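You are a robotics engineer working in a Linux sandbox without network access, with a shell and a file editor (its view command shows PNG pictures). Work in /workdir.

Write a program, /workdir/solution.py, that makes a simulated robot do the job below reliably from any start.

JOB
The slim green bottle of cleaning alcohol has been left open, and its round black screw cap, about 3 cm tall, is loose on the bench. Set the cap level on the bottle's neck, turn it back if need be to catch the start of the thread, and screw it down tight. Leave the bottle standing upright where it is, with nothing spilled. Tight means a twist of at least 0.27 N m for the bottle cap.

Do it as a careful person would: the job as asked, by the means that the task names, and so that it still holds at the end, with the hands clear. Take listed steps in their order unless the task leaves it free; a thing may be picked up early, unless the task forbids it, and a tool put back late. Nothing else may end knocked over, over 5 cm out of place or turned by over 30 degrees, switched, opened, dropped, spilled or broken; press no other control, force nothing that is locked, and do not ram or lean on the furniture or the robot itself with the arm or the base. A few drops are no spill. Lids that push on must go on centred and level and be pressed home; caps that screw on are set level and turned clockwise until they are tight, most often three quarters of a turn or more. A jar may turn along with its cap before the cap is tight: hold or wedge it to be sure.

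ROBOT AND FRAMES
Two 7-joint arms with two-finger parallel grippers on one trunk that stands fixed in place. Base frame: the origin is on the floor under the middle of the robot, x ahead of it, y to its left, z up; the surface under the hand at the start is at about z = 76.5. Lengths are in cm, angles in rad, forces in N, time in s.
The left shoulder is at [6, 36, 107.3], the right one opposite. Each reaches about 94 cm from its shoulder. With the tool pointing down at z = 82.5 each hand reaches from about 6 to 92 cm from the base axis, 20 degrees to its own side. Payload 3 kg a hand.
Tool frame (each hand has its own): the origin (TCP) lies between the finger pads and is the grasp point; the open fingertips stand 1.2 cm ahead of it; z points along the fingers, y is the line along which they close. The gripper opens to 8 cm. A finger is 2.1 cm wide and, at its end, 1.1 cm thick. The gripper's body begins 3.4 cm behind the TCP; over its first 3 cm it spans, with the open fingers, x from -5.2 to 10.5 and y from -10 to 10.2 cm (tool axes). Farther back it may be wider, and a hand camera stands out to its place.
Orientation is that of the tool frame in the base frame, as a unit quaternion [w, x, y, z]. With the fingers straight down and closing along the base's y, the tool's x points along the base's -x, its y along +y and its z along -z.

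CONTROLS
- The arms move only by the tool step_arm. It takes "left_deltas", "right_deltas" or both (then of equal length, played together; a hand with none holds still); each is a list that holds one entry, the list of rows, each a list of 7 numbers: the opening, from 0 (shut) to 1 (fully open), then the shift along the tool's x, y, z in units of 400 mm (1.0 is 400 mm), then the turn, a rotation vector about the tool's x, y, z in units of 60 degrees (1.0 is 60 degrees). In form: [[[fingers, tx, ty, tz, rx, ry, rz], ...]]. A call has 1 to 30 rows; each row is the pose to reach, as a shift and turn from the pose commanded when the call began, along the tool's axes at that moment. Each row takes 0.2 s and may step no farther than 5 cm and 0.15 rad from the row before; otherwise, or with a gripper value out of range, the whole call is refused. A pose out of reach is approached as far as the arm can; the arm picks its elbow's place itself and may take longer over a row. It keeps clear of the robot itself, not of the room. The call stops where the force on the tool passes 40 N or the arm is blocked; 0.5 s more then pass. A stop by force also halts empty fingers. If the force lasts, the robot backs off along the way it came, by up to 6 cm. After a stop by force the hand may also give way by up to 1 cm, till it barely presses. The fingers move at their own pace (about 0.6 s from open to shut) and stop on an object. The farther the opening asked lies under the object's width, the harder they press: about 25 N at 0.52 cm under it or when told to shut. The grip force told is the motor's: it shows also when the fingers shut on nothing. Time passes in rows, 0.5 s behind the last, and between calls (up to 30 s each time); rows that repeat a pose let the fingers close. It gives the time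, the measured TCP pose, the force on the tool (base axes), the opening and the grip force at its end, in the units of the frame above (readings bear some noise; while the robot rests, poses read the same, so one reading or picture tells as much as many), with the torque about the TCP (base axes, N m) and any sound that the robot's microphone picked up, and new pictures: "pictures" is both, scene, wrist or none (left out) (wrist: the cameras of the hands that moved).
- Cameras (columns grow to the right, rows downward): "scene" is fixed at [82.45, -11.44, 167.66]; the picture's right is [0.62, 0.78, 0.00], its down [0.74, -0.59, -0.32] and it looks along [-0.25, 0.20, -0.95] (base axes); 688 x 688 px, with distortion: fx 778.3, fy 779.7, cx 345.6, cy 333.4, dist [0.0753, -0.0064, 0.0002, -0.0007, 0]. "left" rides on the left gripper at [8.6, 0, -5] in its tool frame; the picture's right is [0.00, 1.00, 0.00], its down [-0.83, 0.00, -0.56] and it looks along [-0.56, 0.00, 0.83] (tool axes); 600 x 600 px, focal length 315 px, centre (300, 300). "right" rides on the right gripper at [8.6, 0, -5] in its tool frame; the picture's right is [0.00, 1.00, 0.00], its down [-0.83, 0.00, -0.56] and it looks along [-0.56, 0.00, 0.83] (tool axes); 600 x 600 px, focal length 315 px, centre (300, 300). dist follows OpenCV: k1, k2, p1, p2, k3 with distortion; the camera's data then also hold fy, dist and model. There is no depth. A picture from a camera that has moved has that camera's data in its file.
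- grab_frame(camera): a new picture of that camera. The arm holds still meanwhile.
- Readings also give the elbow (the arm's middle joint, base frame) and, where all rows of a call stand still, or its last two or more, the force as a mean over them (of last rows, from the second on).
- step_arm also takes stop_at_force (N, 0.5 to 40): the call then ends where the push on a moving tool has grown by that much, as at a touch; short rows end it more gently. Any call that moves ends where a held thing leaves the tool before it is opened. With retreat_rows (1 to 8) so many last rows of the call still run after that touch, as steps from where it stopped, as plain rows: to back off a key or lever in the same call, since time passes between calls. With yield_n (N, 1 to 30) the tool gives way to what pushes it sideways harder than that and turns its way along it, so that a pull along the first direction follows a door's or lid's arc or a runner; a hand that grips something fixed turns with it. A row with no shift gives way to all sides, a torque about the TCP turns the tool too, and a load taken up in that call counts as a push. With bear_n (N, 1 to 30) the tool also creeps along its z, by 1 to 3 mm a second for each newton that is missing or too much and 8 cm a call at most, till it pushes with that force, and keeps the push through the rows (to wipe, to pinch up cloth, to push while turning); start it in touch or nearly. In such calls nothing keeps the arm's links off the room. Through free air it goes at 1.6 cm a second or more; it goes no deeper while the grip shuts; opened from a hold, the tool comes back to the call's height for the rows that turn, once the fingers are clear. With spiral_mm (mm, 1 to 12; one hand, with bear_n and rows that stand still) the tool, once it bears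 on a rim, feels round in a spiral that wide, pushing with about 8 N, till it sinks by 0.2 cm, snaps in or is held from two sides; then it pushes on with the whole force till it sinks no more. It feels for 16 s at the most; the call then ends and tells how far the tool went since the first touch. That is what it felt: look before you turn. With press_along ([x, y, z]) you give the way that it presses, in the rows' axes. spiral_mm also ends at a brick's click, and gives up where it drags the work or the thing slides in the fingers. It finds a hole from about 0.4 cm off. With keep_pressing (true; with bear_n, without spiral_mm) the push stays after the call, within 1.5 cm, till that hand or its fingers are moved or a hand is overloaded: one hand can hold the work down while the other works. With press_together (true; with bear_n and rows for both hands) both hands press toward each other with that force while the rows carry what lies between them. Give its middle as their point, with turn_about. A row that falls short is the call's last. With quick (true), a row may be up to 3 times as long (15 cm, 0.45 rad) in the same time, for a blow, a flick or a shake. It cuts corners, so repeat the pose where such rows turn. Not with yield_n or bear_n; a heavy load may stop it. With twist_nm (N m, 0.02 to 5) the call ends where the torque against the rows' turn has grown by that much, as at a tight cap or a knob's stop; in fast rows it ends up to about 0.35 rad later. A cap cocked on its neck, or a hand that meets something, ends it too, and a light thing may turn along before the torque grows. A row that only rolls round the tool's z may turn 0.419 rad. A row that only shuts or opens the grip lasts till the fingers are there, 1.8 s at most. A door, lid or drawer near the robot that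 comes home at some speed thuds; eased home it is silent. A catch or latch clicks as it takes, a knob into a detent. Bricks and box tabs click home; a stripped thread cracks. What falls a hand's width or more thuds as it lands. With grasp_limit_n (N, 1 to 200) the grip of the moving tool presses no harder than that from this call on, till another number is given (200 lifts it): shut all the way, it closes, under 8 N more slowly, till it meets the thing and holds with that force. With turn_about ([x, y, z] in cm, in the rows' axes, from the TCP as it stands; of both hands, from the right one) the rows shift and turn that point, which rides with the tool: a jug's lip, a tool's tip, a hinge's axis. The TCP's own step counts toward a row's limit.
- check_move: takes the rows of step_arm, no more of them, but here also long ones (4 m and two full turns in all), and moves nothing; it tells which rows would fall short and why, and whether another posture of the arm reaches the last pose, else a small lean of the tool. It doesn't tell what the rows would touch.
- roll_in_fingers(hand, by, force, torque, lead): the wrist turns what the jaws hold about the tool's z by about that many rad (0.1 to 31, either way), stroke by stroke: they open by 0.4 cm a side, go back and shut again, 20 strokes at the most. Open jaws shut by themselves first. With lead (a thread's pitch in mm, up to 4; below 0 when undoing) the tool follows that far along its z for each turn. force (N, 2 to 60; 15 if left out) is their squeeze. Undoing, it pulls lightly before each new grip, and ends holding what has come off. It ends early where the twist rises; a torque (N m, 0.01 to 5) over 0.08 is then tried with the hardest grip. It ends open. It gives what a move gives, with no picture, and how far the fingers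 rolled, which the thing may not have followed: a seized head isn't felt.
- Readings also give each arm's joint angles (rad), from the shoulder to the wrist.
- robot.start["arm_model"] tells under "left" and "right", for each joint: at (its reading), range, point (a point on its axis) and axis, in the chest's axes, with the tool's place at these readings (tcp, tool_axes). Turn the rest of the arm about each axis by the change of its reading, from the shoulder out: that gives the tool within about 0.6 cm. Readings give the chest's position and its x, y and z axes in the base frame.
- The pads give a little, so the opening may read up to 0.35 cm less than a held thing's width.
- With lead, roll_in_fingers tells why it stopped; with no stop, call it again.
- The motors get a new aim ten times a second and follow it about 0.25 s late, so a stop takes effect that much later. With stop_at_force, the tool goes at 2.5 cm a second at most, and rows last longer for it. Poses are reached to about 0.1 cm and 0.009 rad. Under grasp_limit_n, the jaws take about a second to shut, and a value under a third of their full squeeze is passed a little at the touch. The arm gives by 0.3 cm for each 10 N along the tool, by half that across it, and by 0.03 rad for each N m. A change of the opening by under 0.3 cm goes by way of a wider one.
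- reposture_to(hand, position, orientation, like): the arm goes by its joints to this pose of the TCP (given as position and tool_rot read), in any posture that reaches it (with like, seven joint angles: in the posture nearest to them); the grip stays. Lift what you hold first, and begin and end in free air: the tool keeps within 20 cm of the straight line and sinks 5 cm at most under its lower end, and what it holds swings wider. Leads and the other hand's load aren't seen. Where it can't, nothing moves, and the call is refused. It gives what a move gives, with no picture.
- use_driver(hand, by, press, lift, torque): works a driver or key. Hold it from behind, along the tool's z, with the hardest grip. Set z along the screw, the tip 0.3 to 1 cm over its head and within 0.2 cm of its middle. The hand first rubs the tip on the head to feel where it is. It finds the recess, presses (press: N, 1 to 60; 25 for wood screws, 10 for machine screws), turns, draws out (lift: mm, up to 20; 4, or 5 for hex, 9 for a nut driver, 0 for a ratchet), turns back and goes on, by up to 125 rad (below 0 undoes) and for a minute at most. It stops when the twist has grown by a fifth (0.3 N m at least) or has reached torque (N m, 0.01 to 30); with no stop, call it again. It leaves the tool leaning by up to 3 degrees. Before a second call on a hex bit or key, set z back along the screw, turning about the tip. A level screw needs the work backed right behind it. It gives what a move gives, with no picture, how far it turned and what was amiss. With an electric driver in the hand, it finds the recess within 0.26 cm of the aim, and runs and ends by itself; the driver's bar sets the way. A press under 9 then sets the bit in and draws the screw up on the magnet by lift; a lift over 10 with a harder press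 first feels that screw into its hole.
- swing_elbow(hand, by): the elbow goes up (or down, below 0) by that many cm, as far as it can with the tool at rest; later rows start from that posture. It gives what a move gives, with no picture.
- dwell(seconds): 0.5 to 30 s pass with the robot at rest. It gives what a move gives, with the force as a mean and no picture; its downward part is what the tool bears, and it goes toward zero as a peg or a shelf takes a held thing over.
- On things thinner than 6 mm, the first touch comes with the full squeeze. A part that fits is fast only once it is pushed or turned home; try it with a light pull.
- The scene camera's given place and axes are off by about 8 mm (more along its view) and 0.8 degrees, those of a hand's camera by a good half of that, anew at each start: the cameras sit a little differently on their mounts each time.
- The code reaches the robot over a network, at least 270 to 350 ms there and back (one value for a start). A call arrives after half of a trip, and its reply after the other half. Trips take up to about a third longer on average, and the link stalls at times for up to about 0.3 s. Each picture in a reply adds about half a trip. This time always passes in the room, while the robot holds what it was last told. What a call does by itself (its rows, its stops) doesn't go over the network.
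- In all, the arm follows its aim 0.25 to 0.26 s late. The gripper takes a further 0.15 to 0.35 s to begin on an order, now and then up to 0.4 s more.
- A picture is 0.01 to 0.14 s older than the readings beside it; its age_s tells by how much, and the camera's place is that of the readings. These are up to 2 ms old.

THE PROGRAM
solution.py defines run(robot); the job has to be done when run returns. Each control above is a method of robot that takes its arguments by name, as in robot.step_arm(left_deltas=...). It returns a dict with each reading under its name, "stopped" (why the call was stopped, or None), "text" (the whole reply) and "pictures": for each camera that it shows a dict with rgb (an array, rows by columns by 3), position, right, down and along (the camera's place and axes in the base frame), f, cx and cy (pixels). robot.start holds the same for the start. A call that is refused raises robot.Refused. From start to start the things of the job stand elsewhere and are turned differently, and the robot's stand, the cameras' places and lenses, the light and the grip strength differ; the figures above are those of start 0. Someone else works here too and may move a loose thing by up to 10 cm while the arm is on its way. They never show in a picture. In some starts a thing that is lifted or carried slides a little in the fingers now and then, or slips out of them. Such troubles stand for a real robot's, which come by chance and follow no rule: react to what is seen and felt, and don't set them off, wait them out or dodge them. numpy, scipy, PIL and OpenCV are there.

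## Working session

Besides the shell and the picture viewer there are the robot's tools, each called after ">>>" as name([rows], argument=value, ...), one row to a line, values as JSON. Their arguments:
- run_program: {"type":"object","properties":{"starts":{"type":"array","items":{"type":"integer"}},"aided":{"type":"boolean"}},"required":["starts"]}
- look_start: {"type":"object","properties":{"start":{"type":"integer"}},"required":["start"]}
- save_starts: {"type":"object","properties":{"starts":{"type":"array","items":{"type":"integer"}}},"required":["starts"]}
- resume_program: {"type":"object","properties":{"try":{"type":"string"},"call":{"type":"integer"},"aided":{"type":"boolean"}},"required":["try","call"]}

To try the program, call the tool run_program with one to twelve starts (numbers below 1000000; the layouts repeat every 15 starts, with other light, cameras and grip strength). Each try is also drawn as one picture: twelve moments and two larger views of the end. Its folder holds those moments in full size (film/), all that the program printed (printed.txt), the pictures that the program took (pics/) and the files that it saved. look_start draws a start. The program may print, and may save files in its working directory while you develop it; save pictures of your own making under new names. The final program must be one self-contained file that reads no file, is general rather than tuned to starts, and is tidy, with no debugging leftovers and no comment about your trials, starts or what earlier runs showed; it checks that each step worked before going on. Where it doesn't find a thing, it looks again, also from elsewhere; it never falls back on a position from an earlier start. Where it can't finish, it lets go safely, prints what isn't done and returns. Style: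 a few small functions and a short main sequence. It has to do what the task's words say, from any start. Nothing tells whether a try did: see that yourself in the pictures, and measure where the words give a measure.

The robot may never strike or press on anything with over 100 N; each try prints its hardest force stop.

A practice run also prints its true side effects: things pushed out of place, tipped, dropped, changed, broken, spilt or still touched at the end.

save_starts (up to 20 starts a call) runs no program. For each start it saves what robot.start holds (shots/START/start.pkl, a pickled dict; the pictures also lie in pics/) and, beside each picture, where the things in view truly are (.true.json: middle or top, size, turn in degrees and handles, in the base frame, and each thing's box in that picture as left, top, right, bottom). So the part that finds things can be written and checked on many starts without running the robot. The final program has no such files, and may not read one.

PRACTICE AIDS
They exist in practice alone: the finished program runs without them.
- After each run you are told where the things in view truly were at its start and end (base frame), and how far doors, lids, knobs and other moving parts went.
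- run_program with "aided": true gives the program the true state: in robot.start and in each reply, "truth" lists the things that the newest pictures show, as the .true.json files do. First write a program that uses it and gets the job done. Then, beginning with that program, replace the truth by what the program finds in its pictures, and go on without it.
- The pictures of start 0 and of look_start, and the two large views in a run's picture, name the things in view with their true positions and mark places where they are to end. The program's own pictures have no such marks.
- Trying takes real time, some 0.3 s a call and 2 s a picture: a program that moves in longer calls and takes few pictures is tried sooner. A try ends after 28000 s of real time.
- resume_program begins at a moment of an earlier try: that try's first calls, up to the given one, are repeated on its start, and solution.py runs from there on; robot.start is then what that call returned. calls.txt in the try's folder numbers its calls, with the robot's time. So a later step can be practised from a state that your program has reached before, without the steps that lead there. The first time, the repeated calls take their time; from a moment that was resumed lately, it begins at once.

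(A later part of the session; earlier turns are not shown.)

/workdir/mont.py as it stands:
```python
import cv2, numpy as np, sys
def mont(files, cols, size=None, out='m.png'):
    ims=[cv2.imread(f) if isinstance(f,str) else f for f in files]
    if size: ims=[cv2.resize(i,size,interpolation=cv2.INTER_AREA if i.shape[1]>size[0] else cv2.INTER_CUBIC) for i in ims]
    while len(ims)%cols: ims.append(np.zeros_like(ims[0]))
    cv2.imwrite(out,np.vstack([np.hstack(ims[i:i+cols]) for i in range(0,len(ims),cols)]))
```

View /workdir/v/s0.png

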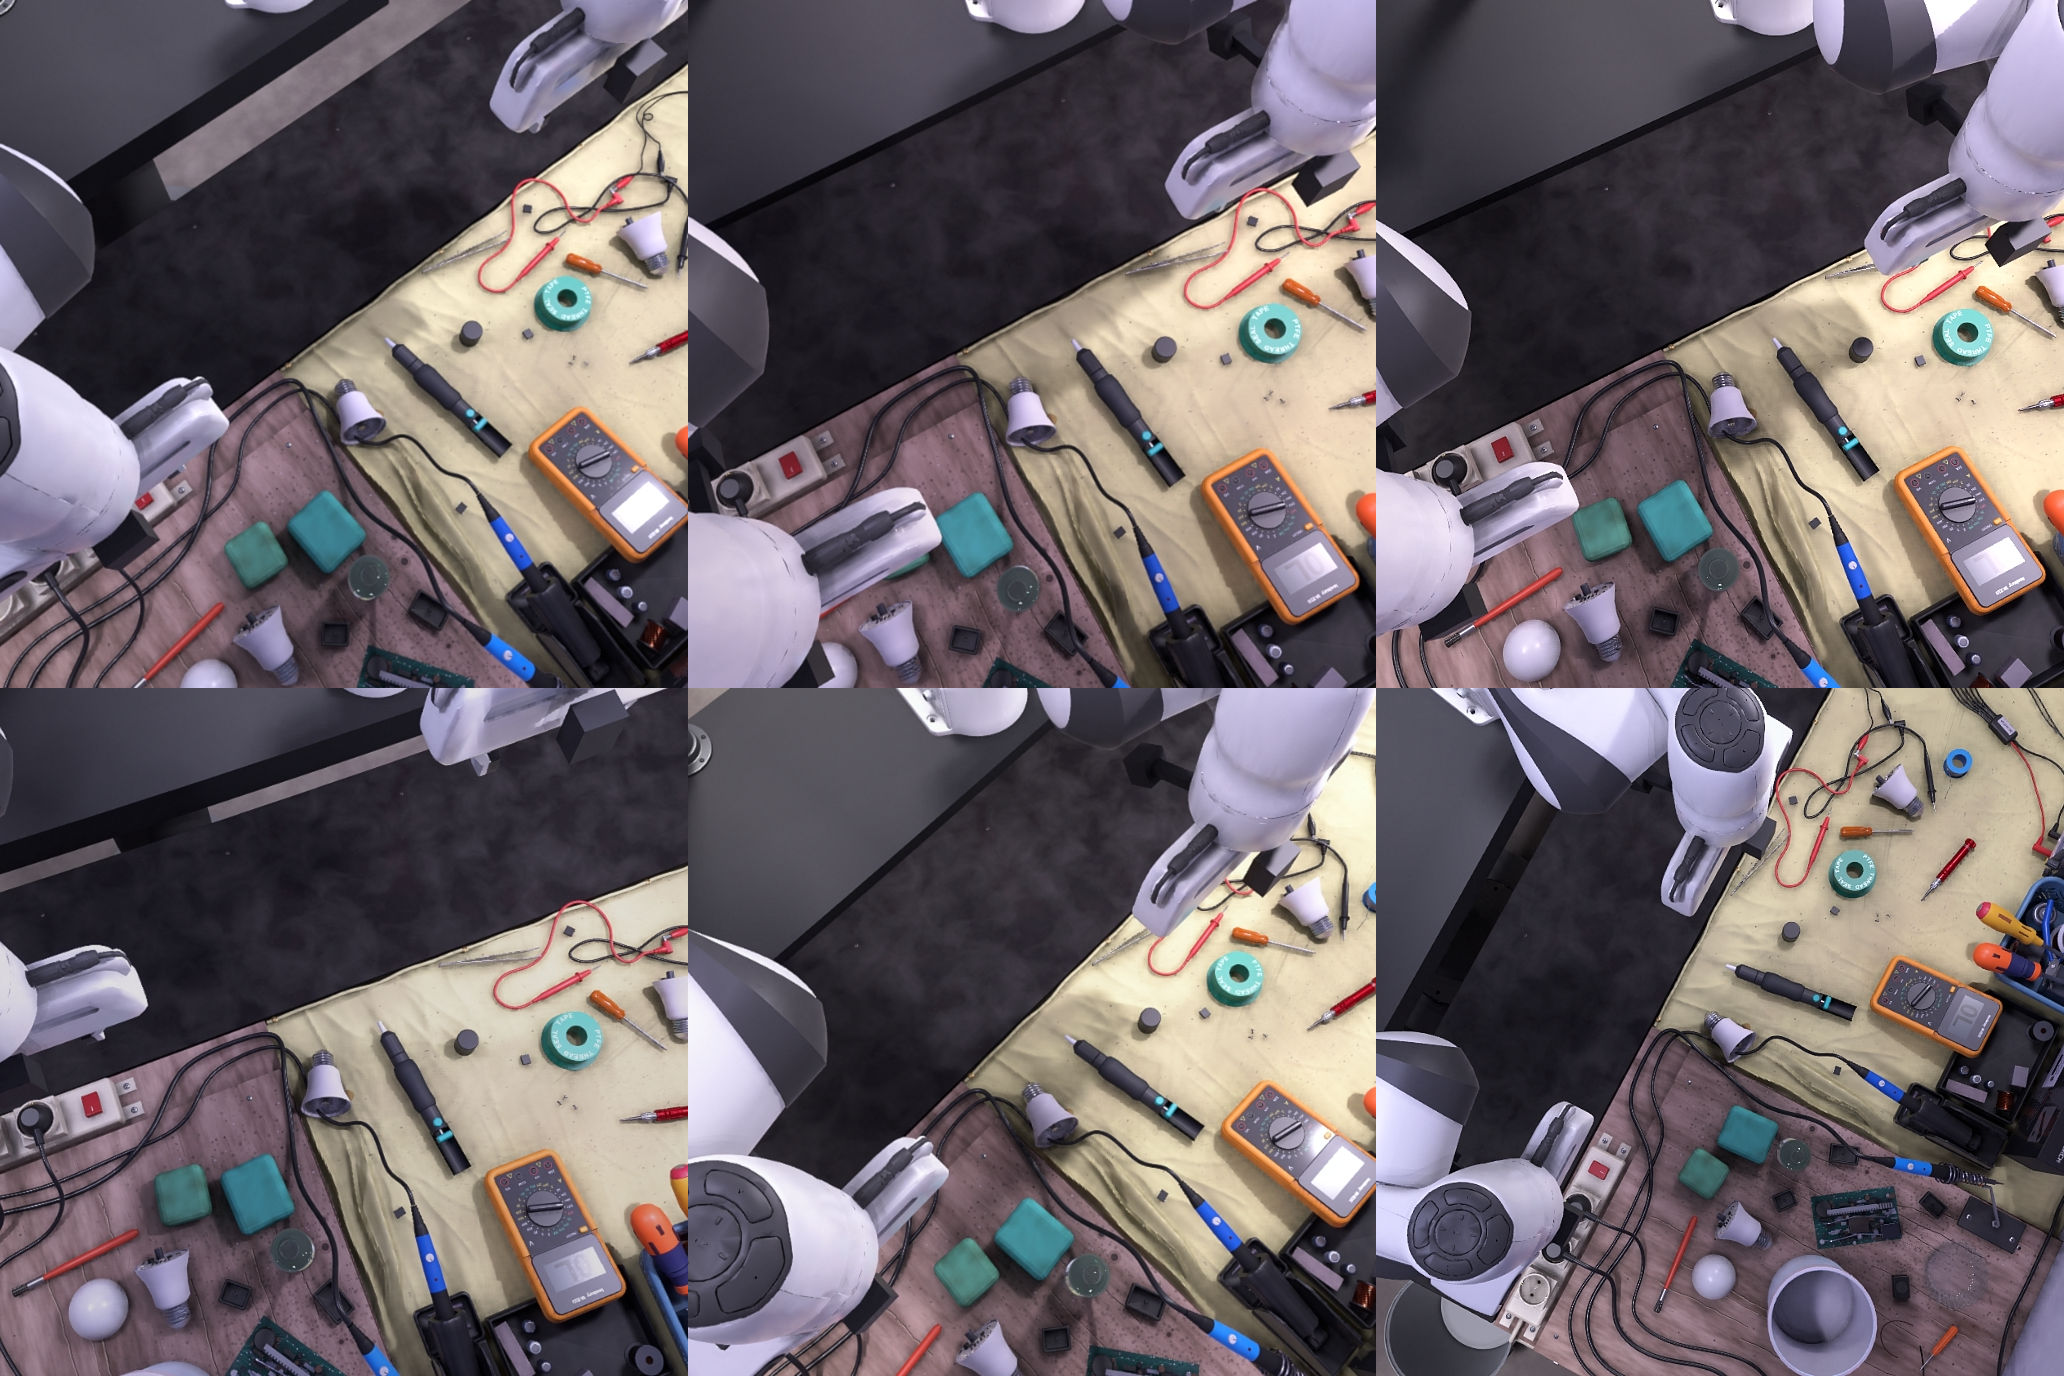

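View /workdir/v/l0.png

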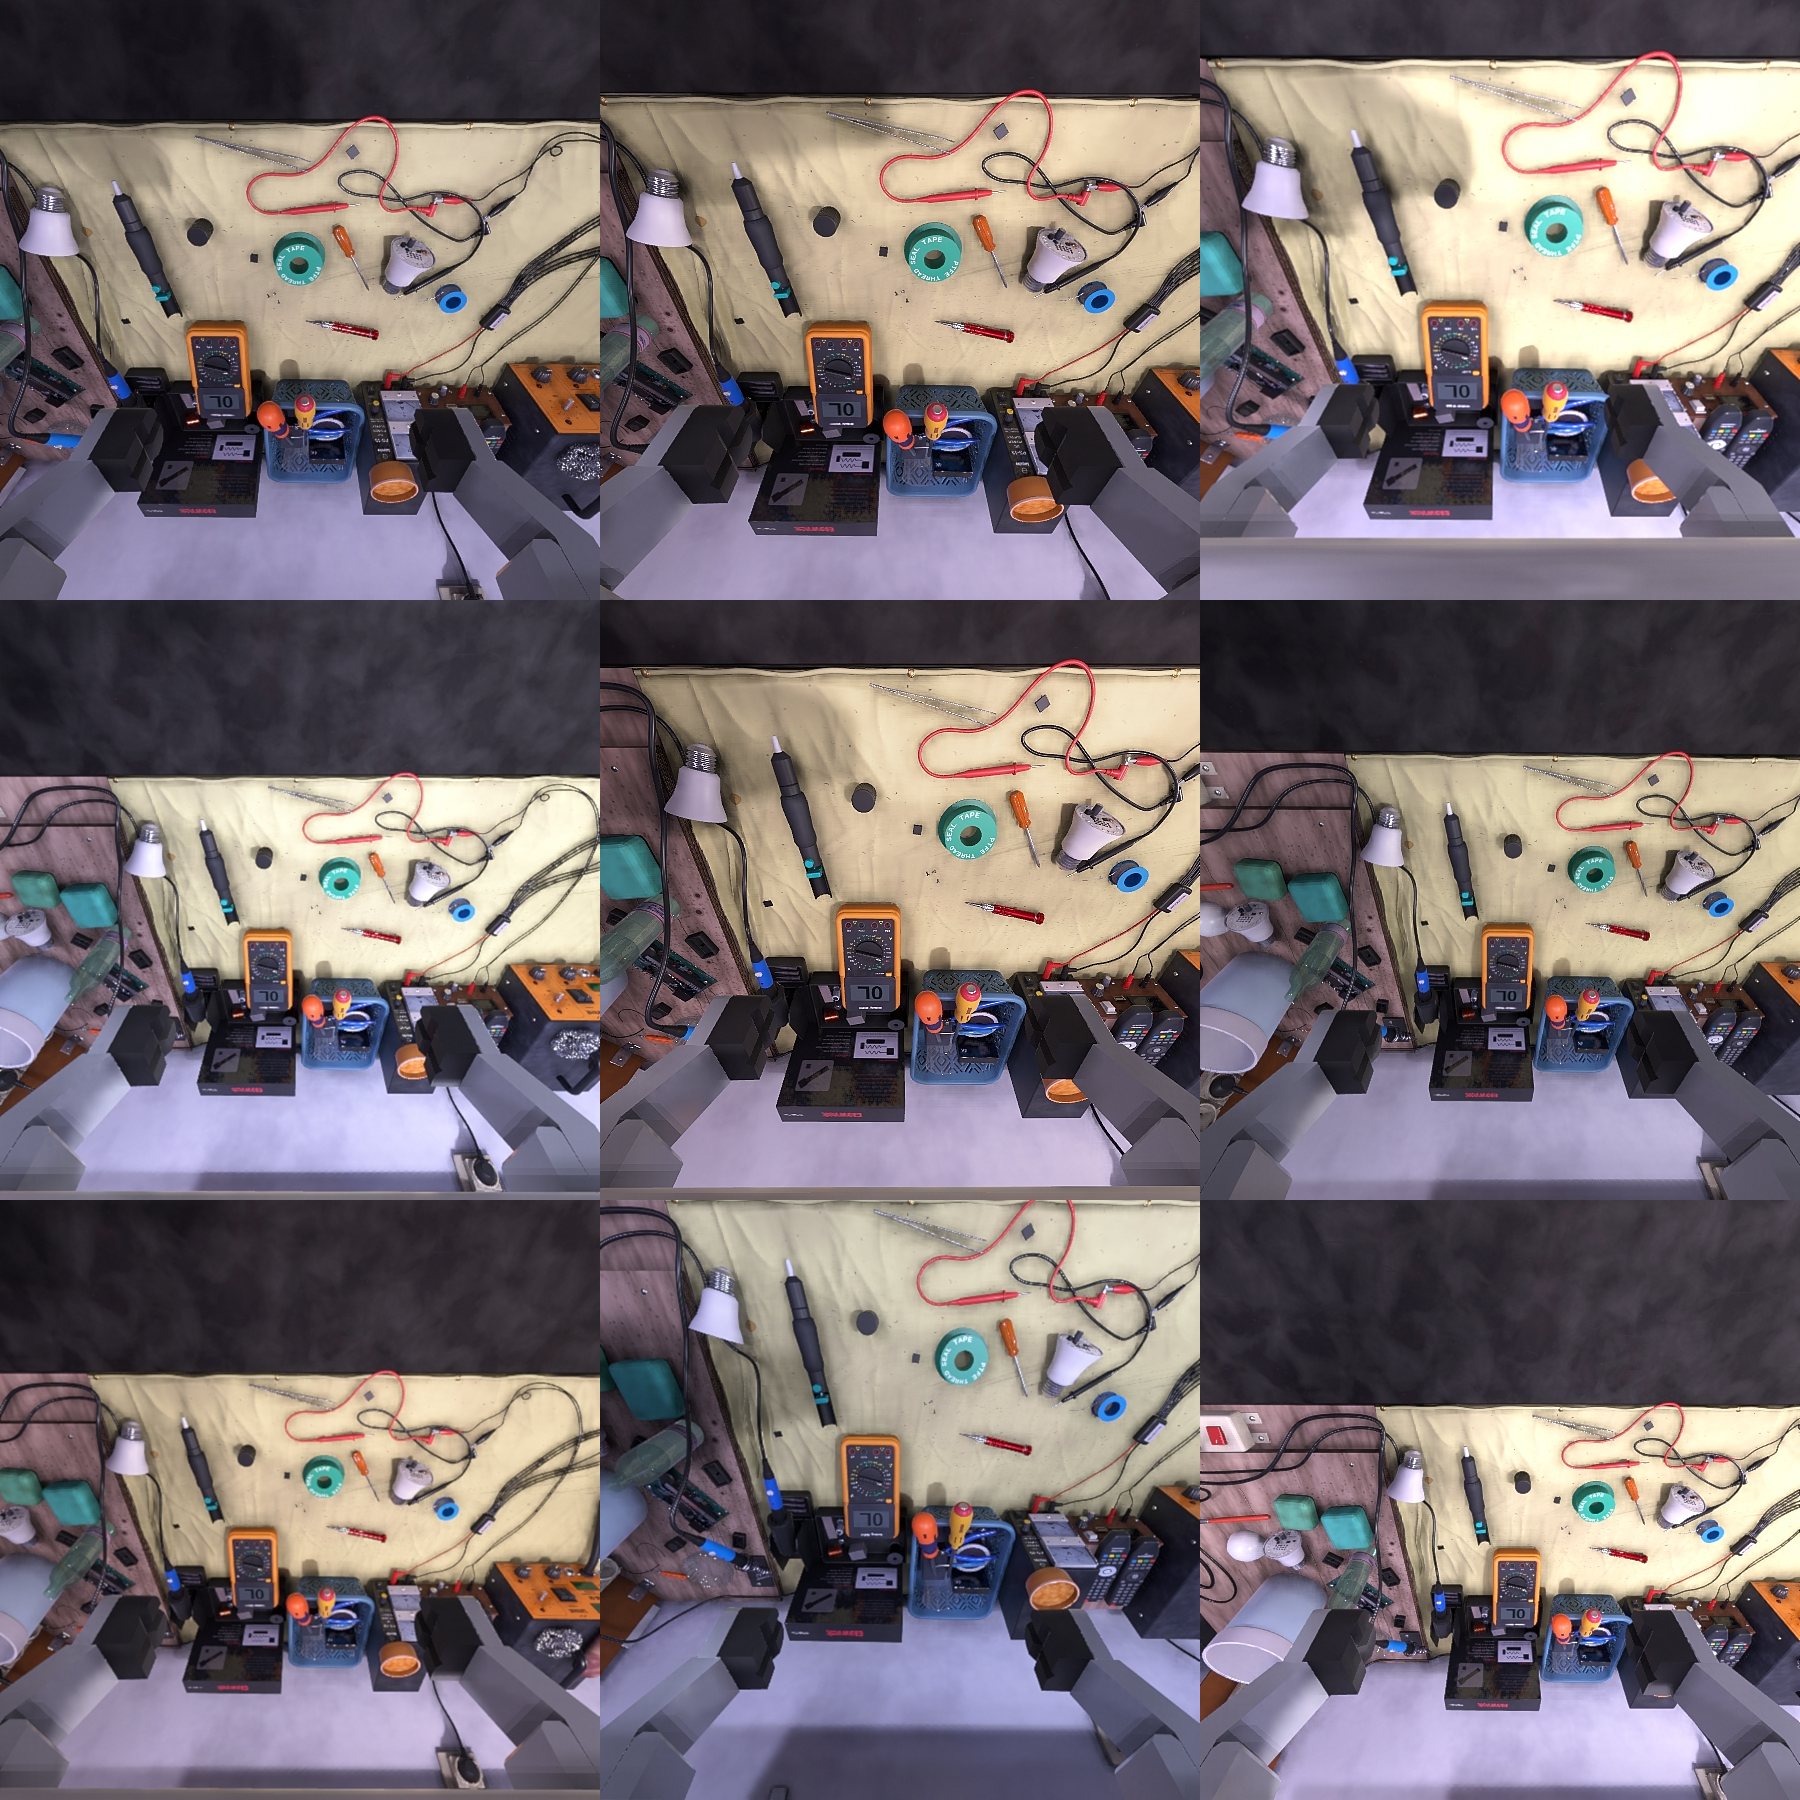

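View /workdir/v/r0.png

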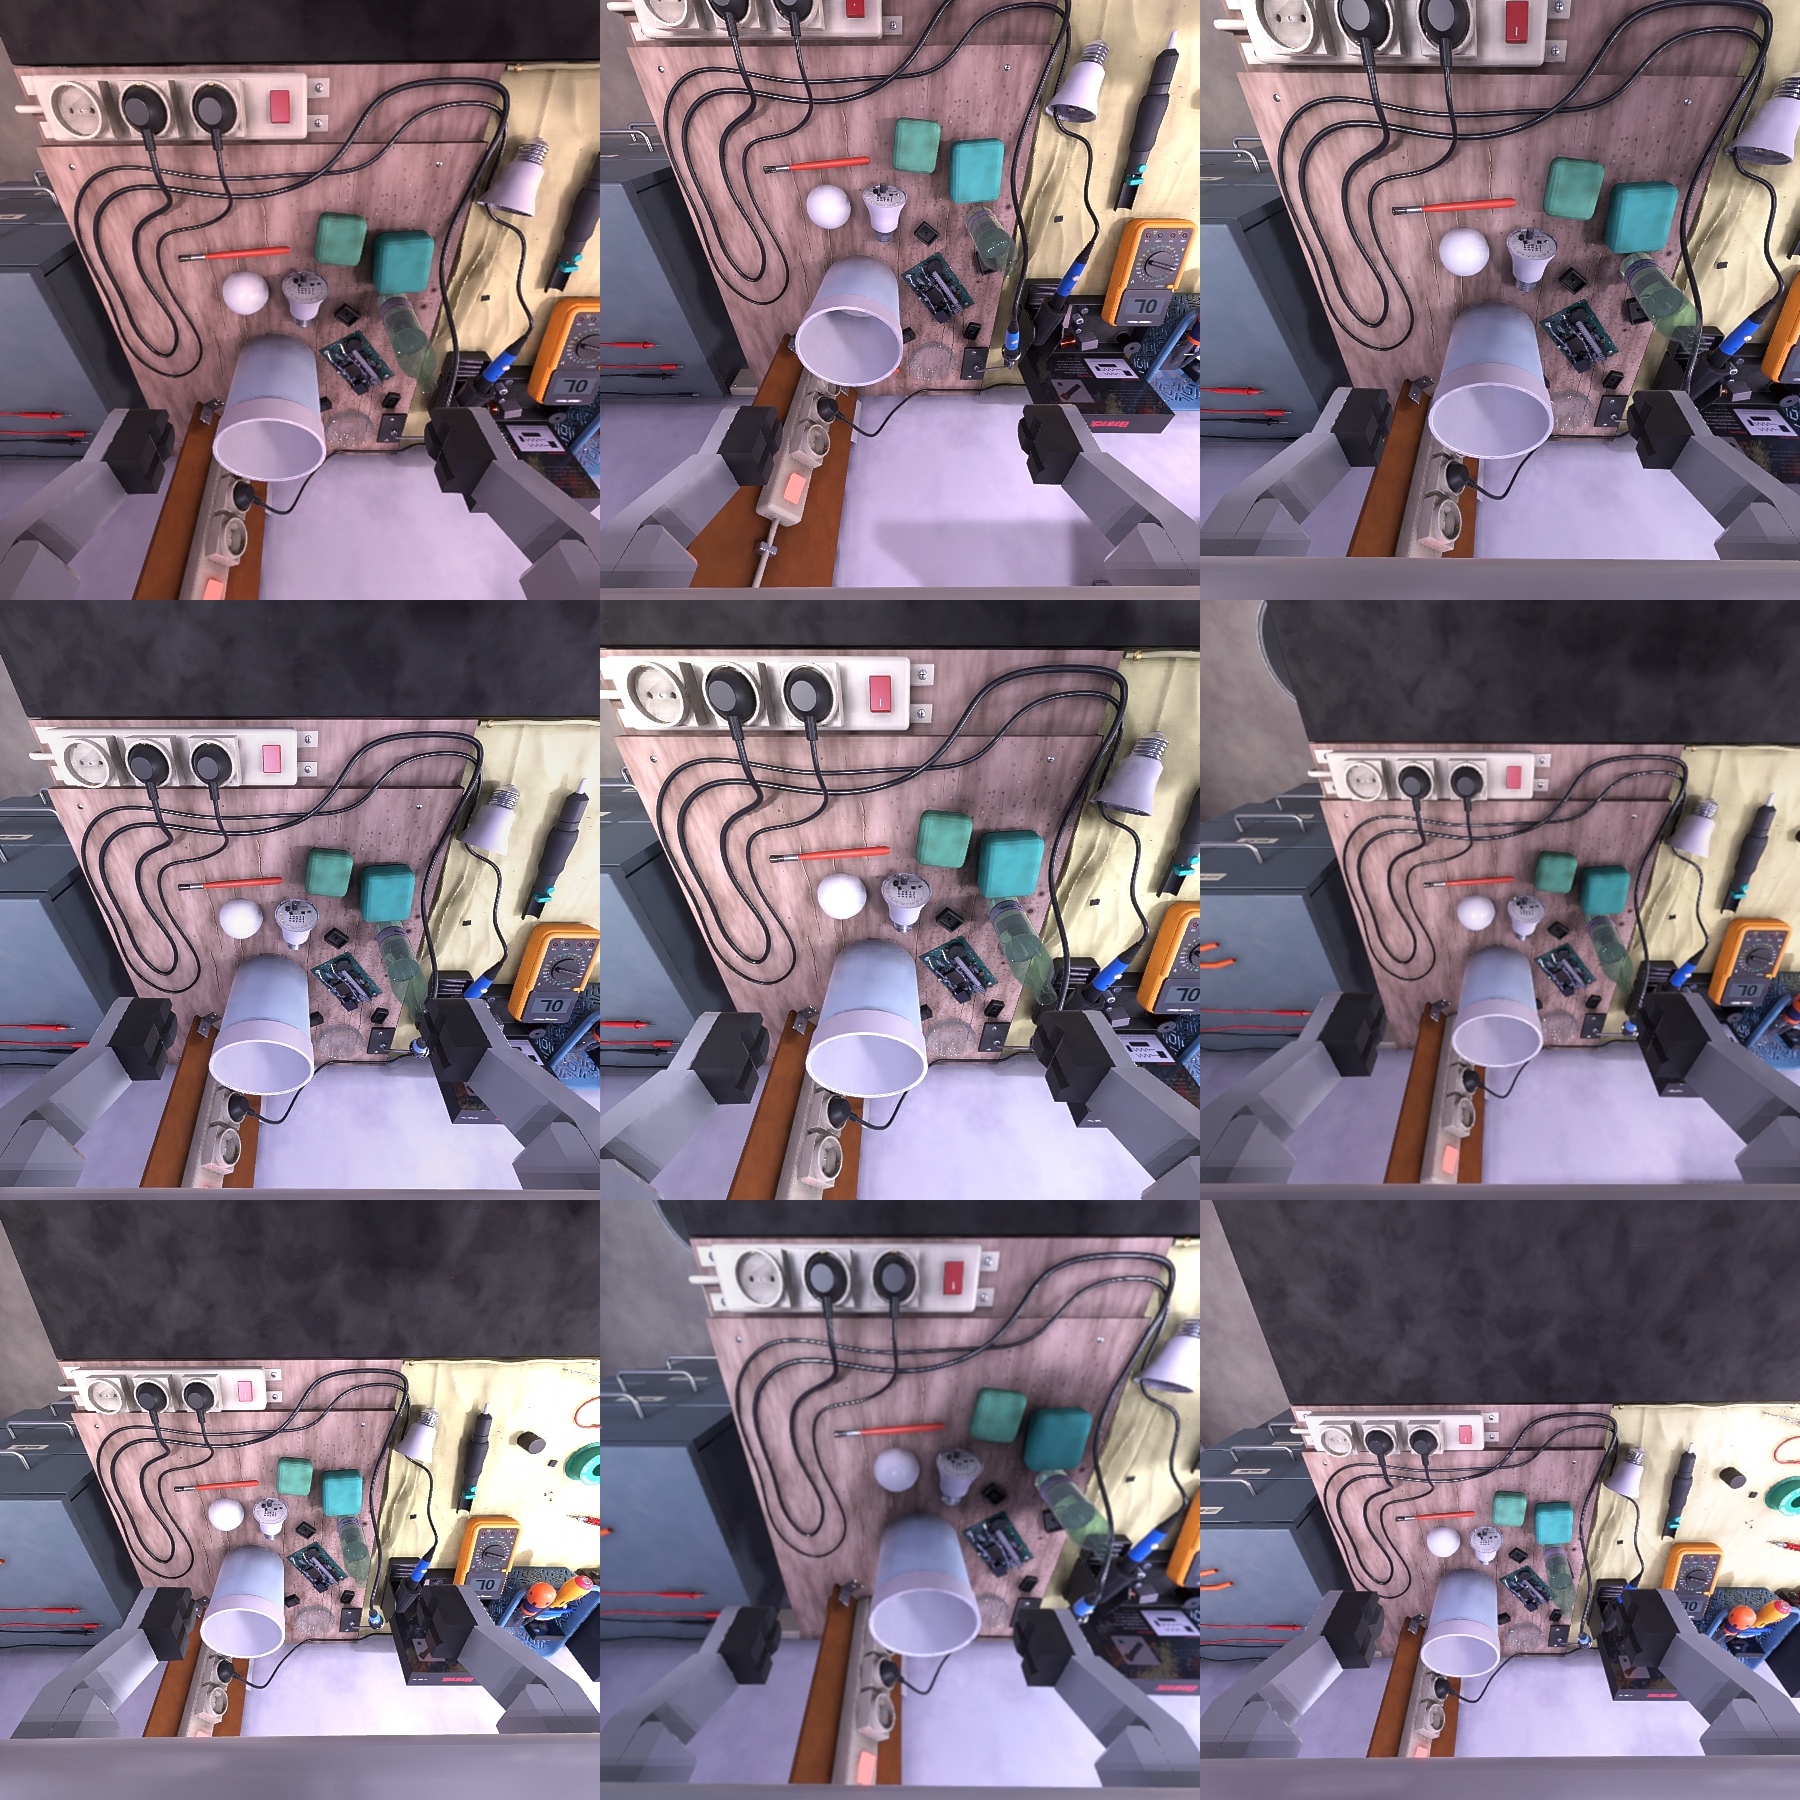

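```bash
cd /workdir; cat > ov2.py <<'E'
import pickle, json, numpy as np
off={0:(5,0),1:(-5,5),2:(-5,0),3:(0,5),4:(-5,-5),5:(0,0),6:(0,0),7:(-5,5),8:(5,5),9:(5,0),10:(0,0),11:(0,5),12:(0,0),13:(0,0),14:(0,0)}
seen={}
for s in range(15):
    t=json.load(open(f'shots/{s}/pics/000_scene.true.json'))
    for th in t['things']:
        c=np.array(th['centre'])-[*off[s],0]
        seen.setdefault(th['name'],[]).append((s,c,th))
for n,l in seen.items():
    cs=np.array([c for _,c,_ in l]); th=l[0][2]
    print(n,len(l),cs.mean(0).round(1),np.ptp(cs,axis=0).round(1),th.get('size'),th.get('foot_top_z',th.get('top_z')))
for s in range(15):
    d=pickle.load(open(f'shots/{s}/start.pkl','rb'))
    for h in ['left','right']:
        p=d['pictures'][h]; print(s,h,(p['position']-d[h+'_position']).round(2),p['along'],p['f'],p['cx'],p['cy'],p['rgb'].shape,p.get('dist'))
E
python3 ov2.py
python3 -c "
from mont import *
ims=[]
for s,c,(x,y) in [(4,'right',(420,350)),(2,'right',(460,305)),(3,'right',(400,370)),(4,'scene',(400,588)),(1,'right',(390,242)),(10,'left',(95,395))]:
    i=cv2.imread(f'shots/{s}/pics/000_{c}.png'); ims.append(i[y-70:y+70,x-70:x+70])
mont(ims,3,(490,490),'v/b.png')"
```

```text
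alcohol bottle 15 [76.5 -7.9 84. ] [0.6 2.8 0. ] [4.1, 4.1, 15.0] [76.5, 91.5]
short stand iron plug 14 [ 53.7 -28.   80.1] [0. 0. 0.] [3.4, 3.4, 4.2] [78.0, 82.2]
iron strip switch 13 [ 53.6 -22.5  78.1] [0. 0. 0.] None None
worn green sponge 12 [ 66.8 -16.2  78. ] [0. 0. 0.] None 79.5
spring stand iron cord 12 [ 67.1 -24.8  78. ] [0. 0. 0.] None 89.7
spring stand iron plug 14 [ 53.7 -34.   80.1] [0. 0. 0.] [3.4, 3.4, 4.2] [78.0, 82.2]
spare led board 11 [ 72.  -20.1  79.3] [0. 0. 0.] [5.3, 5.2, 1.4] [76.6, 82.0]
short stand iron cord 11 [ 68.1 -26.3  77.1] [0. 0. 0.] None 83.4
flux brush 9 [ 69.1 -28.9  77. ] [0. 0. 0.] [13.8, 1.0, 1.0] [76.5, 77.5]
spare led bulb 8 [ 75.9 -20.3  78.4] [0. 0. 0.] [5.8, 5.7, 7.3] [74.9, 82.0]
teal sponge 8 [69.7 -8.6 78.3] [0. 0. 0.] None 80.1
red test probe 8 [59.4 34.6 75.5] [0. 0. 0.] [9.7, 1.3, 1.1] [74.7, 76.3]
spare bulb diffuser 9 [ 74.5 -28.   78.3] [0. 0. 0.] [5.8, 5.5, 3.7] [76.5, 80.2]
red probe lead 7 [55.5 36.2 75.3] [0. 0. 0.] None 75.9
tweezer leaf 13 [53.2 25.9 75.4] [0.1 0.  0. ] None None
tweezers 13 [52.9 27.2 75.5] [0. 0. 0.] [12.5, 0.6, 1.0] [75.0, 76.0]
bottle cap 10 [62.  20.  76.5] [0. 0. 0.] [2.5, 2.5, 3.0] [75.0, 78.0]
thread seal tape spool 5 [66.1 32.  76.3] [0. 0. 0.] [7.0, 7.0, 2.6] [75.0, 77.6]
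bridge rectifier 6 [66.2 26.  75.2] [0. 0. 0.] [1.0, 1.1, 0.4] [75.0, 75.4]
amber screwdriver 2 [66.4 39.3 75.7] [0. 0. 0.] [10.8, 1.6, 1.5] [74.8, 76.5]
driver chip 5 [53.3 38.  75.1] [0. 0. 0.] [1.1, 1.1, 0.3] [75.0, 75.3]
desoldering pump 6 [65.7 12.5 76.3] [0. 0. 0.] [19.7, 2.9, 2.8] [74.8, 77.9]
faulty led board 1 [63.7 46.2 77.8] [0. 0. 0.] [5.3, 5.2, 1.4] [75.1, 80.5]
pump release button 6 [69.6 12.9 77.5] [0.  0.1 0. ] None None
faulty led bulb 1 [67.5 45.2 76.9] [0. 0. 0.] [5.8, 5.7, 7.3] [73.4, 80.5]
pump plunger 2 [71.3 13.1 76.6] [0. 0. 0.] None None
black probe lead 1 [59.7 46.9 75.4] [0. 0. 0.] None 76.0
empty bulb housing 9 [60.   2.8 76.9] [0. 0. 0.] [5.8, 5.7, 7.3] [73.0, 80.9]
broken plug shell 4 [ 78.5 -14.3  77. ] [0. 0. 0.] [2.4, 3.0, 1.1] [76.5, 77.6]
plastic tub 2 [ 87.8 -24.5  84. ] [0. 0. 0.] [12.8, 12.5, 15.0] [76.5, 91.5]
multimeter dial 1 [82.4 19.6 79.8] [0. 0. 0.] None None
0 left [-8.64 -0.01  4.99] [ 5.623e-01 -5.000e-04 -8.270e-01] 314.8 300.0 300.0 (600, 600, 3) None
0 right [-8.7   0.01  5.02] [ 5.625e-01 -6.000e-04 -8.268e-01] 314.8 300.0 300.0 (600, 600, 3) None
1 left [-8.61  0.    4.96] [ 5.626e-01 -8.000e-04 -8.267e-01] 314.8 300.0 300.0 (600, 600, 3) None
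1 right [-8.56  0.04  5.  ] [ 5.627e-01 -7.000e-04 -8.267e-01] 314.8 300.0 300.0 (600, 600, 3) None
2 left [-8.59 -0.01  4.97] [ 5.627e-01  5.000e-04 -8.267e-01] 314.8 300.0 300.0 (600, 600, 3) None
2 right [-8.56 -0.02  5.02] [ 5.628e-01  3.000e-04 -8.265e-01] 314.8 300.0 300.0 (600, 600, 3) None
3 left [-8.64  0.02  4.98] [ 0.5624 -0.0009 -0.8269] 314.8 300.0 300.0 (600, 600, 3) None
3 right [-8.67  0.    5.04] [ 0.5624 -0.0009 -0.8269] 314.8 300.0 300.0 (600, 600, 3) None
4 left [-8.62  0.01  5.  ] [ 5.629e-01  7.000e-04 -8.265e-01] 314.8 300.0 300.0 (600, 600, 3) None
4 right [-8.71 -0.01  5.01] [ 5.630e-01  4.000e-04 -8.264e-01] 314.8 300.0 300.0 (600, 600, 3) None
5 left [-8.63  0.    4.99] [ 5.633e-01 -4.000e-04 -8.263e-01] 314.8 300.0 300.0 (600, 600, 3) None
5 right [-8.66  0.06  5.04] [ 5.631e-01 -5.000e-04 -8.263e-01] 314.8 300.0 300.0 (600, 600, 3) None
6 left [-8.59  0.    4.99] [ 5.625e-01  4.000e-04 -8.268e-01] 314.8 300.0 300.0 (600, 600, 3) None
6 right [-8.49 -0.03  4.86] [ 5.624e-01  5.000e-04 -8.268e-01] 314.8 300.0 300.0 (600, 600, 3) None
7 left [-8.62 -0.02  5.  ] [ 5.604e-01  5.000e-04 -8.283e-01] 314.8 300.0 300.0 (600, 600, 3) None
7 right [-8.69 -0.01  5.02] [ 5.601e-01  2.000e-04 -8.284e-01] 314.8 300.0 300.0 (600, 600, 3) None
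8 left [-8.62  0.02  4.95] [ 5.621e-01 -1.000e-04 -8.270e-01] 314.8 300.0 300.0 (600, 600, 3) None
8 right [-8.57  0.08  5.03] [ 5.623e-01 -4.000e-04 -8.269e-01] 314.8 300.0 300.0 (600, 600, 3) None
9 left [-8.6   0.02  5.  ] [ 5.611e-01 -1.000e-04 -8.278e-01] 314.8 300.0 300.0 (600, 600, 3) None
9 right [-8.57  0.07  5.02] [ 5.612e-01 -1.000e-04 -8.276e-01] 314.8 300.0 300.0 (600, 600, 3) None
10 left [-8.61  0.    4.98] [ 5.624e-01 -1.000e-04 -8.269e-01] 314.8 300.0 300.0 (600, 600, 3) None
10 right [-8.54 -0.01  5.05] [ 5.622e-01  1.000e-04 -8.270e-01] 314.8 300.0 300.0 (600, 600, 3) None
11 left [-8.58 -0.02  4.97] [ 5.627e-01 -1.000e-04 -8.267e-01] 314.8 300.0 300.0 (600, 600, 3) None
11 right [-8.6  -0.08  5.02] [ 5.627e-01  1.000e-04 -8.266e-01] 314.8 300.0 300.0 (600, 600, 3) None
12 left [-8.63 -0.02  5.  ] [ 5.624e-01  6.000e-04 -8.268e-01] 314.8 300.0 300.0 (600, 600, 3) None
12 right [-8.54  0.03  5.04] [ 5.628e-01  4.000e-04 -8.266e-01] 314.8 300.0 300.0 (600, 600, 3) None
13 left [-8.62 -0.03  4.99] [ 5.635e-01 -1.000e-04 -8.262e-01] 314.8 300.0 300.0 (600, 600, 3) None
13 right [-8.57 -0.06  5.01] [ 0.5632 -0.     -0.8263] 314.8 300.0 300.0 (600, 600, 3) None
14 left [-8.63 -0.04  4.99] [ 5.628e-01  5.000e-04 -8.266e-01] 314.8 300.0 300.0 (600, 600, 3) None
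14 right [-8.62 -0.05  4.94] [ 5.631e-01  5.000e-04 -8.265e-01] 314.8 300.0 300.0 (600, 600, 3) None
```

View /workdir/v/b.png

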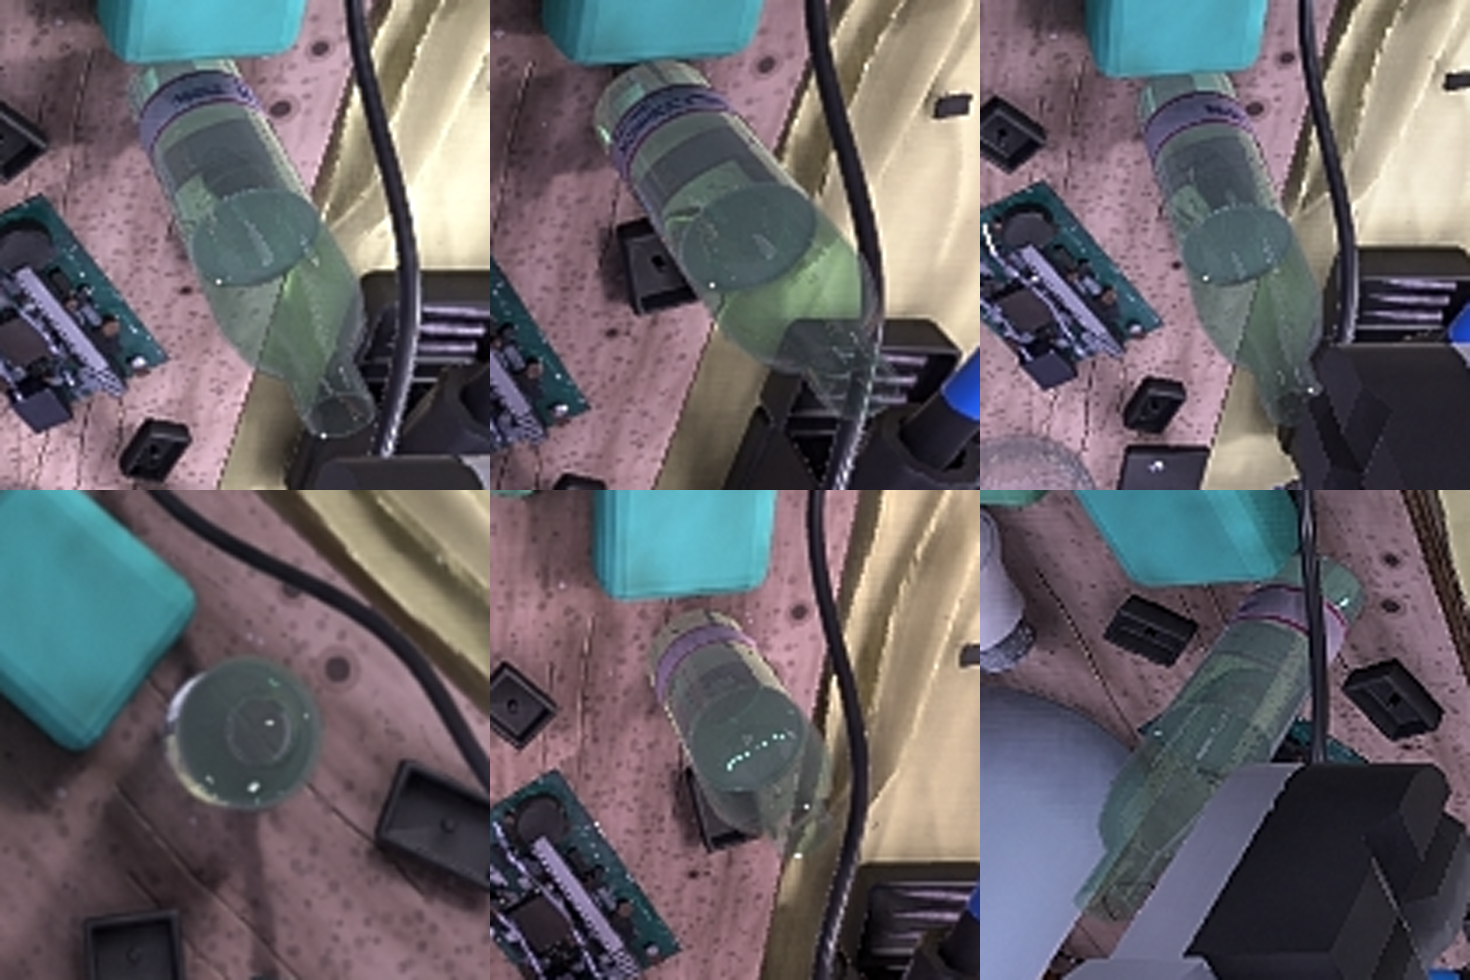

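```bash
cd /workdir; cat > lib.py <<'E'
import numpy as np, pickle
from scipy.spatial.transform import Rotation as Rot
UP=np.array([0,0,1.])
def frame(az, tilt, flip=False):
    """tool points outward at azimuth az, tilt from straight down (deg); camera on the near/under side unless flip"""
    R=Rot.from_euler('z',az,degrees=True)*Rot.from_euler('y',180-tilt,degrees=True)
    if flip: R=R*Rot.from_euler('z',180,degrees=True)
    return R
class Bot:
    def __init__(s,robot):
        s.r=robot; s.last=dict(robot.start); s.open={h:min(1,robot.start[h+'_width']/8) for h in('left','right')}; s.n=0; s.shots=[]
    def take(s,rep):
        s.last.update(rep); return rep
    def pose(s,h):
        w,x,y,z=s.last[h+'_tool_rot']; return np.array(s.last[h+'_position'],float),Rot.from_quat([x,y,z,w])
    def rows(s,h,p,R,op,step=3.,turn=.12,n=None):
        p0,R0=s.pose(h); d=R0.inv().apply(np.array(p)-p0); w=(R0.inv()*R).as_rotvec()
        n=n or max(1,int(np.ceil(max(np.linalg.norm(d)/step,np.linalg.norm(w)/turn))))
        return [[op,*(d*k/n/40),*(w*k/n/(np.pi/3))] for k in range(1,n+1)]
    def step(s,h,rows,**kw):
        rows=[[float(v) for v in r] for r in rows]
        s.open[h]=rows[-1][0]
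        return s.take(s.r.step_arm(**{h+'_deltas':[rows]},**kw))
    def move(s,h,p,R=None,op=None,step=3.,turn=.12,**kw):
        R=R or s.pose(h)[1]; op=s.open[h] if op is None else op
        while True:
            rows=s.rows(h,p,R,op,step,turn)
            rep=s.step(h,rows[:30],**kw)
            if len(rows)<=30 or rep['stopped']: break
        q,Q=s.pose(h)
        print(f"move {h} to {np.round(p,2)} err {np.round(q-p,2)} rot {(Q*R.inv()).magnitude():.3f} F {rep[h+'_contact_force']} T {rep[h+'_torque']} w {rep[h+'_width']} stop {rep['stopped']} J {rep[h+'_joint angles']}")
        return rep
    def grip(s,h,op,**kw):
        rep=s.step(h,[[op,0,0,0,0,0,0]]*3,**kw); print('grip',h,rep[h+'_width'],rep[h+'_gripper_force'],rep[h+'_contact_force'],rep[h+'_torque'],rep['stopped']); return rep
    def look(s,c,tag=''):
        rep=s.r.grab_frame(camera=c); pic=rep['pictures'][c]
        s.shots.append(dict(tag=tag,cam=c,pic=pic,state={k:v for k,v in s.last.items() if k not in('pictures','arm_model')},truth=rep.get('truth')))
        if rep.get('truth'): s.last['truth']=rep['truth']
        return pic
    def save(s,name='shots.pkl'): pickle.dump(s.shots,open(name,'wb'))
    def truth(s,name):
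        t=s.last['truth']; t=t['things'] if isinstance(t,dict) else t
        for th in t:
            if th['name']==name: return th
E
cat > solution.py <<'E'
import sys; sys.path.insert(0,'/workdir')
from lib import *
def run(robot):
    b=Bot(robot)
    print([t['name'] for t in robot.start['truth']])
    cap=np.array(b.truth('bottle cap')['centre']); bot=np.array(b.truth('alcohol bottle')['centre'])
    print(cap,bot)
    b.move('left',[cap[0],cap[1],88],frame(0,0)); b.look('left','cap10')
    rep=robot.grab_frame(camera='scene'); print(rep.keys(), rep['text'])
    b.move('left',[cap[0],cap[1],81],frame(0,0)); b.look('left','cap3')
    print(b.truth('bottle cap'))
    b.move('left',[cap[0],cap[1],77.2],frame(0,0),step=1.5); b.look('left','capopen')
    print(b.grip('left',0)['text']); b.look('left','capheld')
    b.move('left',[cap[0],cap[1],100]); b.look('left','capup'); print(b.truth('bottle cap'))
    # right hand side views
    b.move('right',[55,-15,108],frame(0,0))
    for az,tilt,fl in [(20,90,True),(20,70,True),(20,60,False)]:
        p=np.array([bot[0]-15,bot[1]-5,98]); R=frame(az,tilt,fl)
        rows=b.rows('right',p,R,1,n=20)
        print(robot.check_move(right_deltas=[[[float(v) for v in r] for r in rows]])['text'])
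    b.move('right',[bot[0]-12,bot[1]-4,98],frame(20,30)); b.look('right','a'); b.look('scene')
    b.move('right',[bot[0]-10,bot[1]-3.6,95],frame(20,0)); b.look('right','b')
    b.move('right',[bot[0]-2,bot[1]-1,97],frame(20,0)); b.look('right','c'); b.look('scene')
    b.move('right',[55,-25,108],frame(0,0))
    b.move('left',[bot[0],bot[1],98],frame(-30,0)); b.look('left','over'); b.look('scene')
    print(b.truth('bottle cap'),b.truth('alcohol bottle'))
    b.save()
E
```

```text
(no output)
```

>>> run_program(starts=[1], aided=true)

```text
start 1: the program ran to its end; ended at 31 s after 27 calls; force stops 0; side effects: alcohol/cap is still touched; picture: runs/002_start1/film.png
truly, at the start (base frame, cm): alcohol bottle middle [71.6, -1.8, 84.0], turned 178.0 degrees; bottle cap middle [57.0, 25.0, 76.5], turned -90.0 degrees; tweezer leaf middle [48.2, 30.9, 75.4], turned to -0.0 degrees (shut 0.0, open 4.0); tweezers middle [47.9, 32.2, 75.5], turned 76.0 degrees; red test probe middle [54.4, 39.6, 75.5], turned 97.0 degrees; thread seal tape spool middle [61.1, 37.0, 76.3], turned -90.0 degrees; red probe lead middle [50.5, 41.2, 75.3]; bridge rectifier middle [61.2, 31.0, 75.2], turned -98.0 degrees; amber screwdriver middle [61.4, 44.3, 75.7], turned -151.0 degrees; driver chip middle [48.3, 43.0, 75.1], turned -50.0 degrees; desoldering pump middle [60.7, 17.5, 76.3], turned -173.0 degrees; faulty led board middle [58.7, 51.2, 77.8], turned -104.0 degrees; pump release button middle [64.6, 17.9, 77.5], slid to -0.0 (shut 0.0, open 0.3); faulty led bulb middle [62.5, 50.2, 76.9], turned -104.0 degrees; pump plunger middle [66.3, 18.1, 76.6], slid to 3.8 (shut 0.0, open 4.0); black probe lead middle [54.7, 51.9, 75.4]
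truly, at the end (base frame, cm): alcohol bottle middle [71.6, -1.8, 84.0], turned 178.0 degrees; bottle cap middle [71.6, -1.9, 97.5], turned -120.0 degrees; spring stand iron heat wheel middle [84.8, 2.5, 87.8], turned to 162.0 degrees (shut 0.0, open 270.0); short stand iron heat wheel middle [77.4, 10.8, 83.3], turned to 162.0 degrees (shut 0.0, open 270.0); spring stand soldering iron middle [89.2, 3.8, 84.7], turned -163.0 degrees; teal sponge middle [64.7, -3.6, 78.3]; broken charger shell middle [78.0, 0.2, 77.1], turned -70.0 degrees; short stand soldering iron middle [82.7, 10.3, 81.5], turned 175.0 degrees; broken plug shell middle [73.5, -9.3, 77.0], turned -40.0 degrees; spare led board middle [67.0, -15.1, 79.3], turned -93.0 degrees; spare led bulb middle [70.9, -15.3, 78.4], turned -93.0 degrees; worn green sponge middle [61.8, -11.2, 78.0]; scrap circuit board middle [83.4, -6.8, 77.2], turned -145.0 degrees; plastic tub middle [82.8, -19.5, 84.0], turned -90.0 degrees; memory chip middle [72.1, 10.4, 75.1], turned -80.0 degrees; short stand iron plug middle [48.7, -23.0, 80.1], turned 90.0 degrees
truly, parts that move: tweezer leaf turns from 0 (shut) to 4 (open) degrees: -0 at the start, -0 to -0 on the way, -0 at the end; pump release button slides from 0 (shut) to 3 (open) mm: -0 at the start, -0 to -0 on the way, -0 at the end; pump plunger slides from 0 (shut) to 40 (open) mm: 38 at the start, 38 to 38 on the way, 38 at the end; multimeter dial turns from 0 (shut) to 345 (open) degrees: 345 at the start, 345 to 345 on the way, 345 at the end; multimeter power button slides from 0 (shut) to 2 (open) mm: -0 at the start, -0 to -0 on the way, -0 at the end; short stand iron heat wheel turns from 0 (shut) to 270 (open) degrees: 162 at the start, 162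 to 162 on the way, 162 at the end; iron strip switch turns from -12 (shut) to 12 (open) degrees: -12 at the start, -12 to -12 on the way, -12 at the end; spring stand iron heat wheel turns from 0 (shut) to 270 (open) degrees: 162 at the start, 162 to 162 on the way, 162 at the end
 [0.04, -0.05, -0.02]
left_width: 2.4
left_gripper_force: 43.3
left_joint angles: [0.11, 0.504, 0.087, 2.288, -0.122, 0.354, 0.302]
left_elbow: [28.21, 32.69, 130.97]
right_position: [64.83, -13.21, 115.23]
right_tool_rot: [0.0, 0.0, 1.0, 0.0]
right_contact_force: [0.6, 0.7, 0.5]
right_mean force: [-0.1, 0.04, 0.07]
right_torque: [0.02, -0.04, 0.01]
right_width: 7.97
right_gripper_force: 0.1
right_joint angles: [0.281, 0.223, 0.099, 1.571, -0.023, 1.349, 0.384]
right_elbow: [20.24, -30.87, 136.47]
left joints allow a turn about the tool's z of: [4.538, -2.618]
chest position: [-0.0, 0.0, 107.32]
chest axes: [[1.0, 0.0, 0.0], [0.0, 1.0, 0.0], [0.0, 0.0, 1.0]]
move left to [ 57.  25. 100.] err [ 0.    0.06 -0.11] rot 0.002 F [0.0, -0.2, -0.8] T [0.02, 0.05, -0.01] w 2.4 stop None J [0.066, 0.01, 0.145, 2.255, -0.002, 0.878, 0.213]
{'name': 'bottle cap', 'centre': [57.0, 25.1, 99.3], 'size': [2.5, 2.5, 3.0], 'yaw': -90.0, 'tilt': 0, 'foot_top_z': [97.8, 100.8]}
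move right to [ 55 -15 108] err [-0.03  0.09 -0.04] rot 0.002 F [0.2, 0.2, 0.3] T [-0.01, 0.07, -0.01] w 7.97 stop None J [0.288, -0.051, 0.117, 2.107, 0.007, 1.084, 0.403]
right hand would fall short: row 18, 19, 20 (row 18: joint 5 at its end (1 is at the shoulder); short by 0.9 cm and 0.192 rad; another posture of the arm reaches the last pose)
every row is in reach
every row is in reach
move right to [59.6 -5.8 98. ] err [-0.02 -0.03  0.15] rot 0.004 F [1.0, 0.3, 0.2] T [-0.01, 0.01, 0.0] w 7.97 stop None J [0.38, 0.175, 0.096, 2.286, -0.452, 0.182, 0.548]
move right to [61.6 -5.4 95. ] err [-0.01 -0.07 -0.07] rot 0.008 F [0.1, -0.2, 0.1] T [-0.01, -0.01, 0.0] w 7.97 stop None J [0.283, 0.401, 0.237, 1.859, -0.113, 0.897, 0.229]
move right to [69.6 -2.8 97. ] err [-0.05  0.11  0.12] rot 0.007 F [-0.5, 0.3, -0.2] T [0.01, 0.0, 0.0] w 7.97 stop None J [0.319, 0.63, 0.216, 1.429, -0.147, 1.094, 0.208]
move right to [ 55 -25 108] err [ 0.09  0.09 -0.3 ] rot 0.009 F [0.2, 0.3, -0.3] T [0.0, 0.01, -0.05] w 7.97 stop None J [0.106, -0.14, 0.11, 2.215, 0.024, 1.061, 0.202]
move left to [71.6 -1.8 98. ] err [-0.01 -0.1   0.14] rot 0.003 F [0.5, 0.4, -0.5] T [-0.06, -0.02, 0.02] w 2.4 stop None J [0.36, 0.792, 0.26, 1.138, -0.195, 1.232, 0.086]
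{'name': 'bottle cap', 'centre': [71.6, -1.9, 97.5], 'size': [2.5, 2.5, 3.0], 'yaw': -120.0, 'tilt': 0, 'foot_top_z': [96.0, 99.0]} {'name': 'alcohol bottle', 'centre': [71.6, -1.8, 84.0], 'size': [4.1, 4.1, 15.0], 'yaw': 178.0, 'tilt': 0, 'foot_top_z': [76.5, 91.5]}
```

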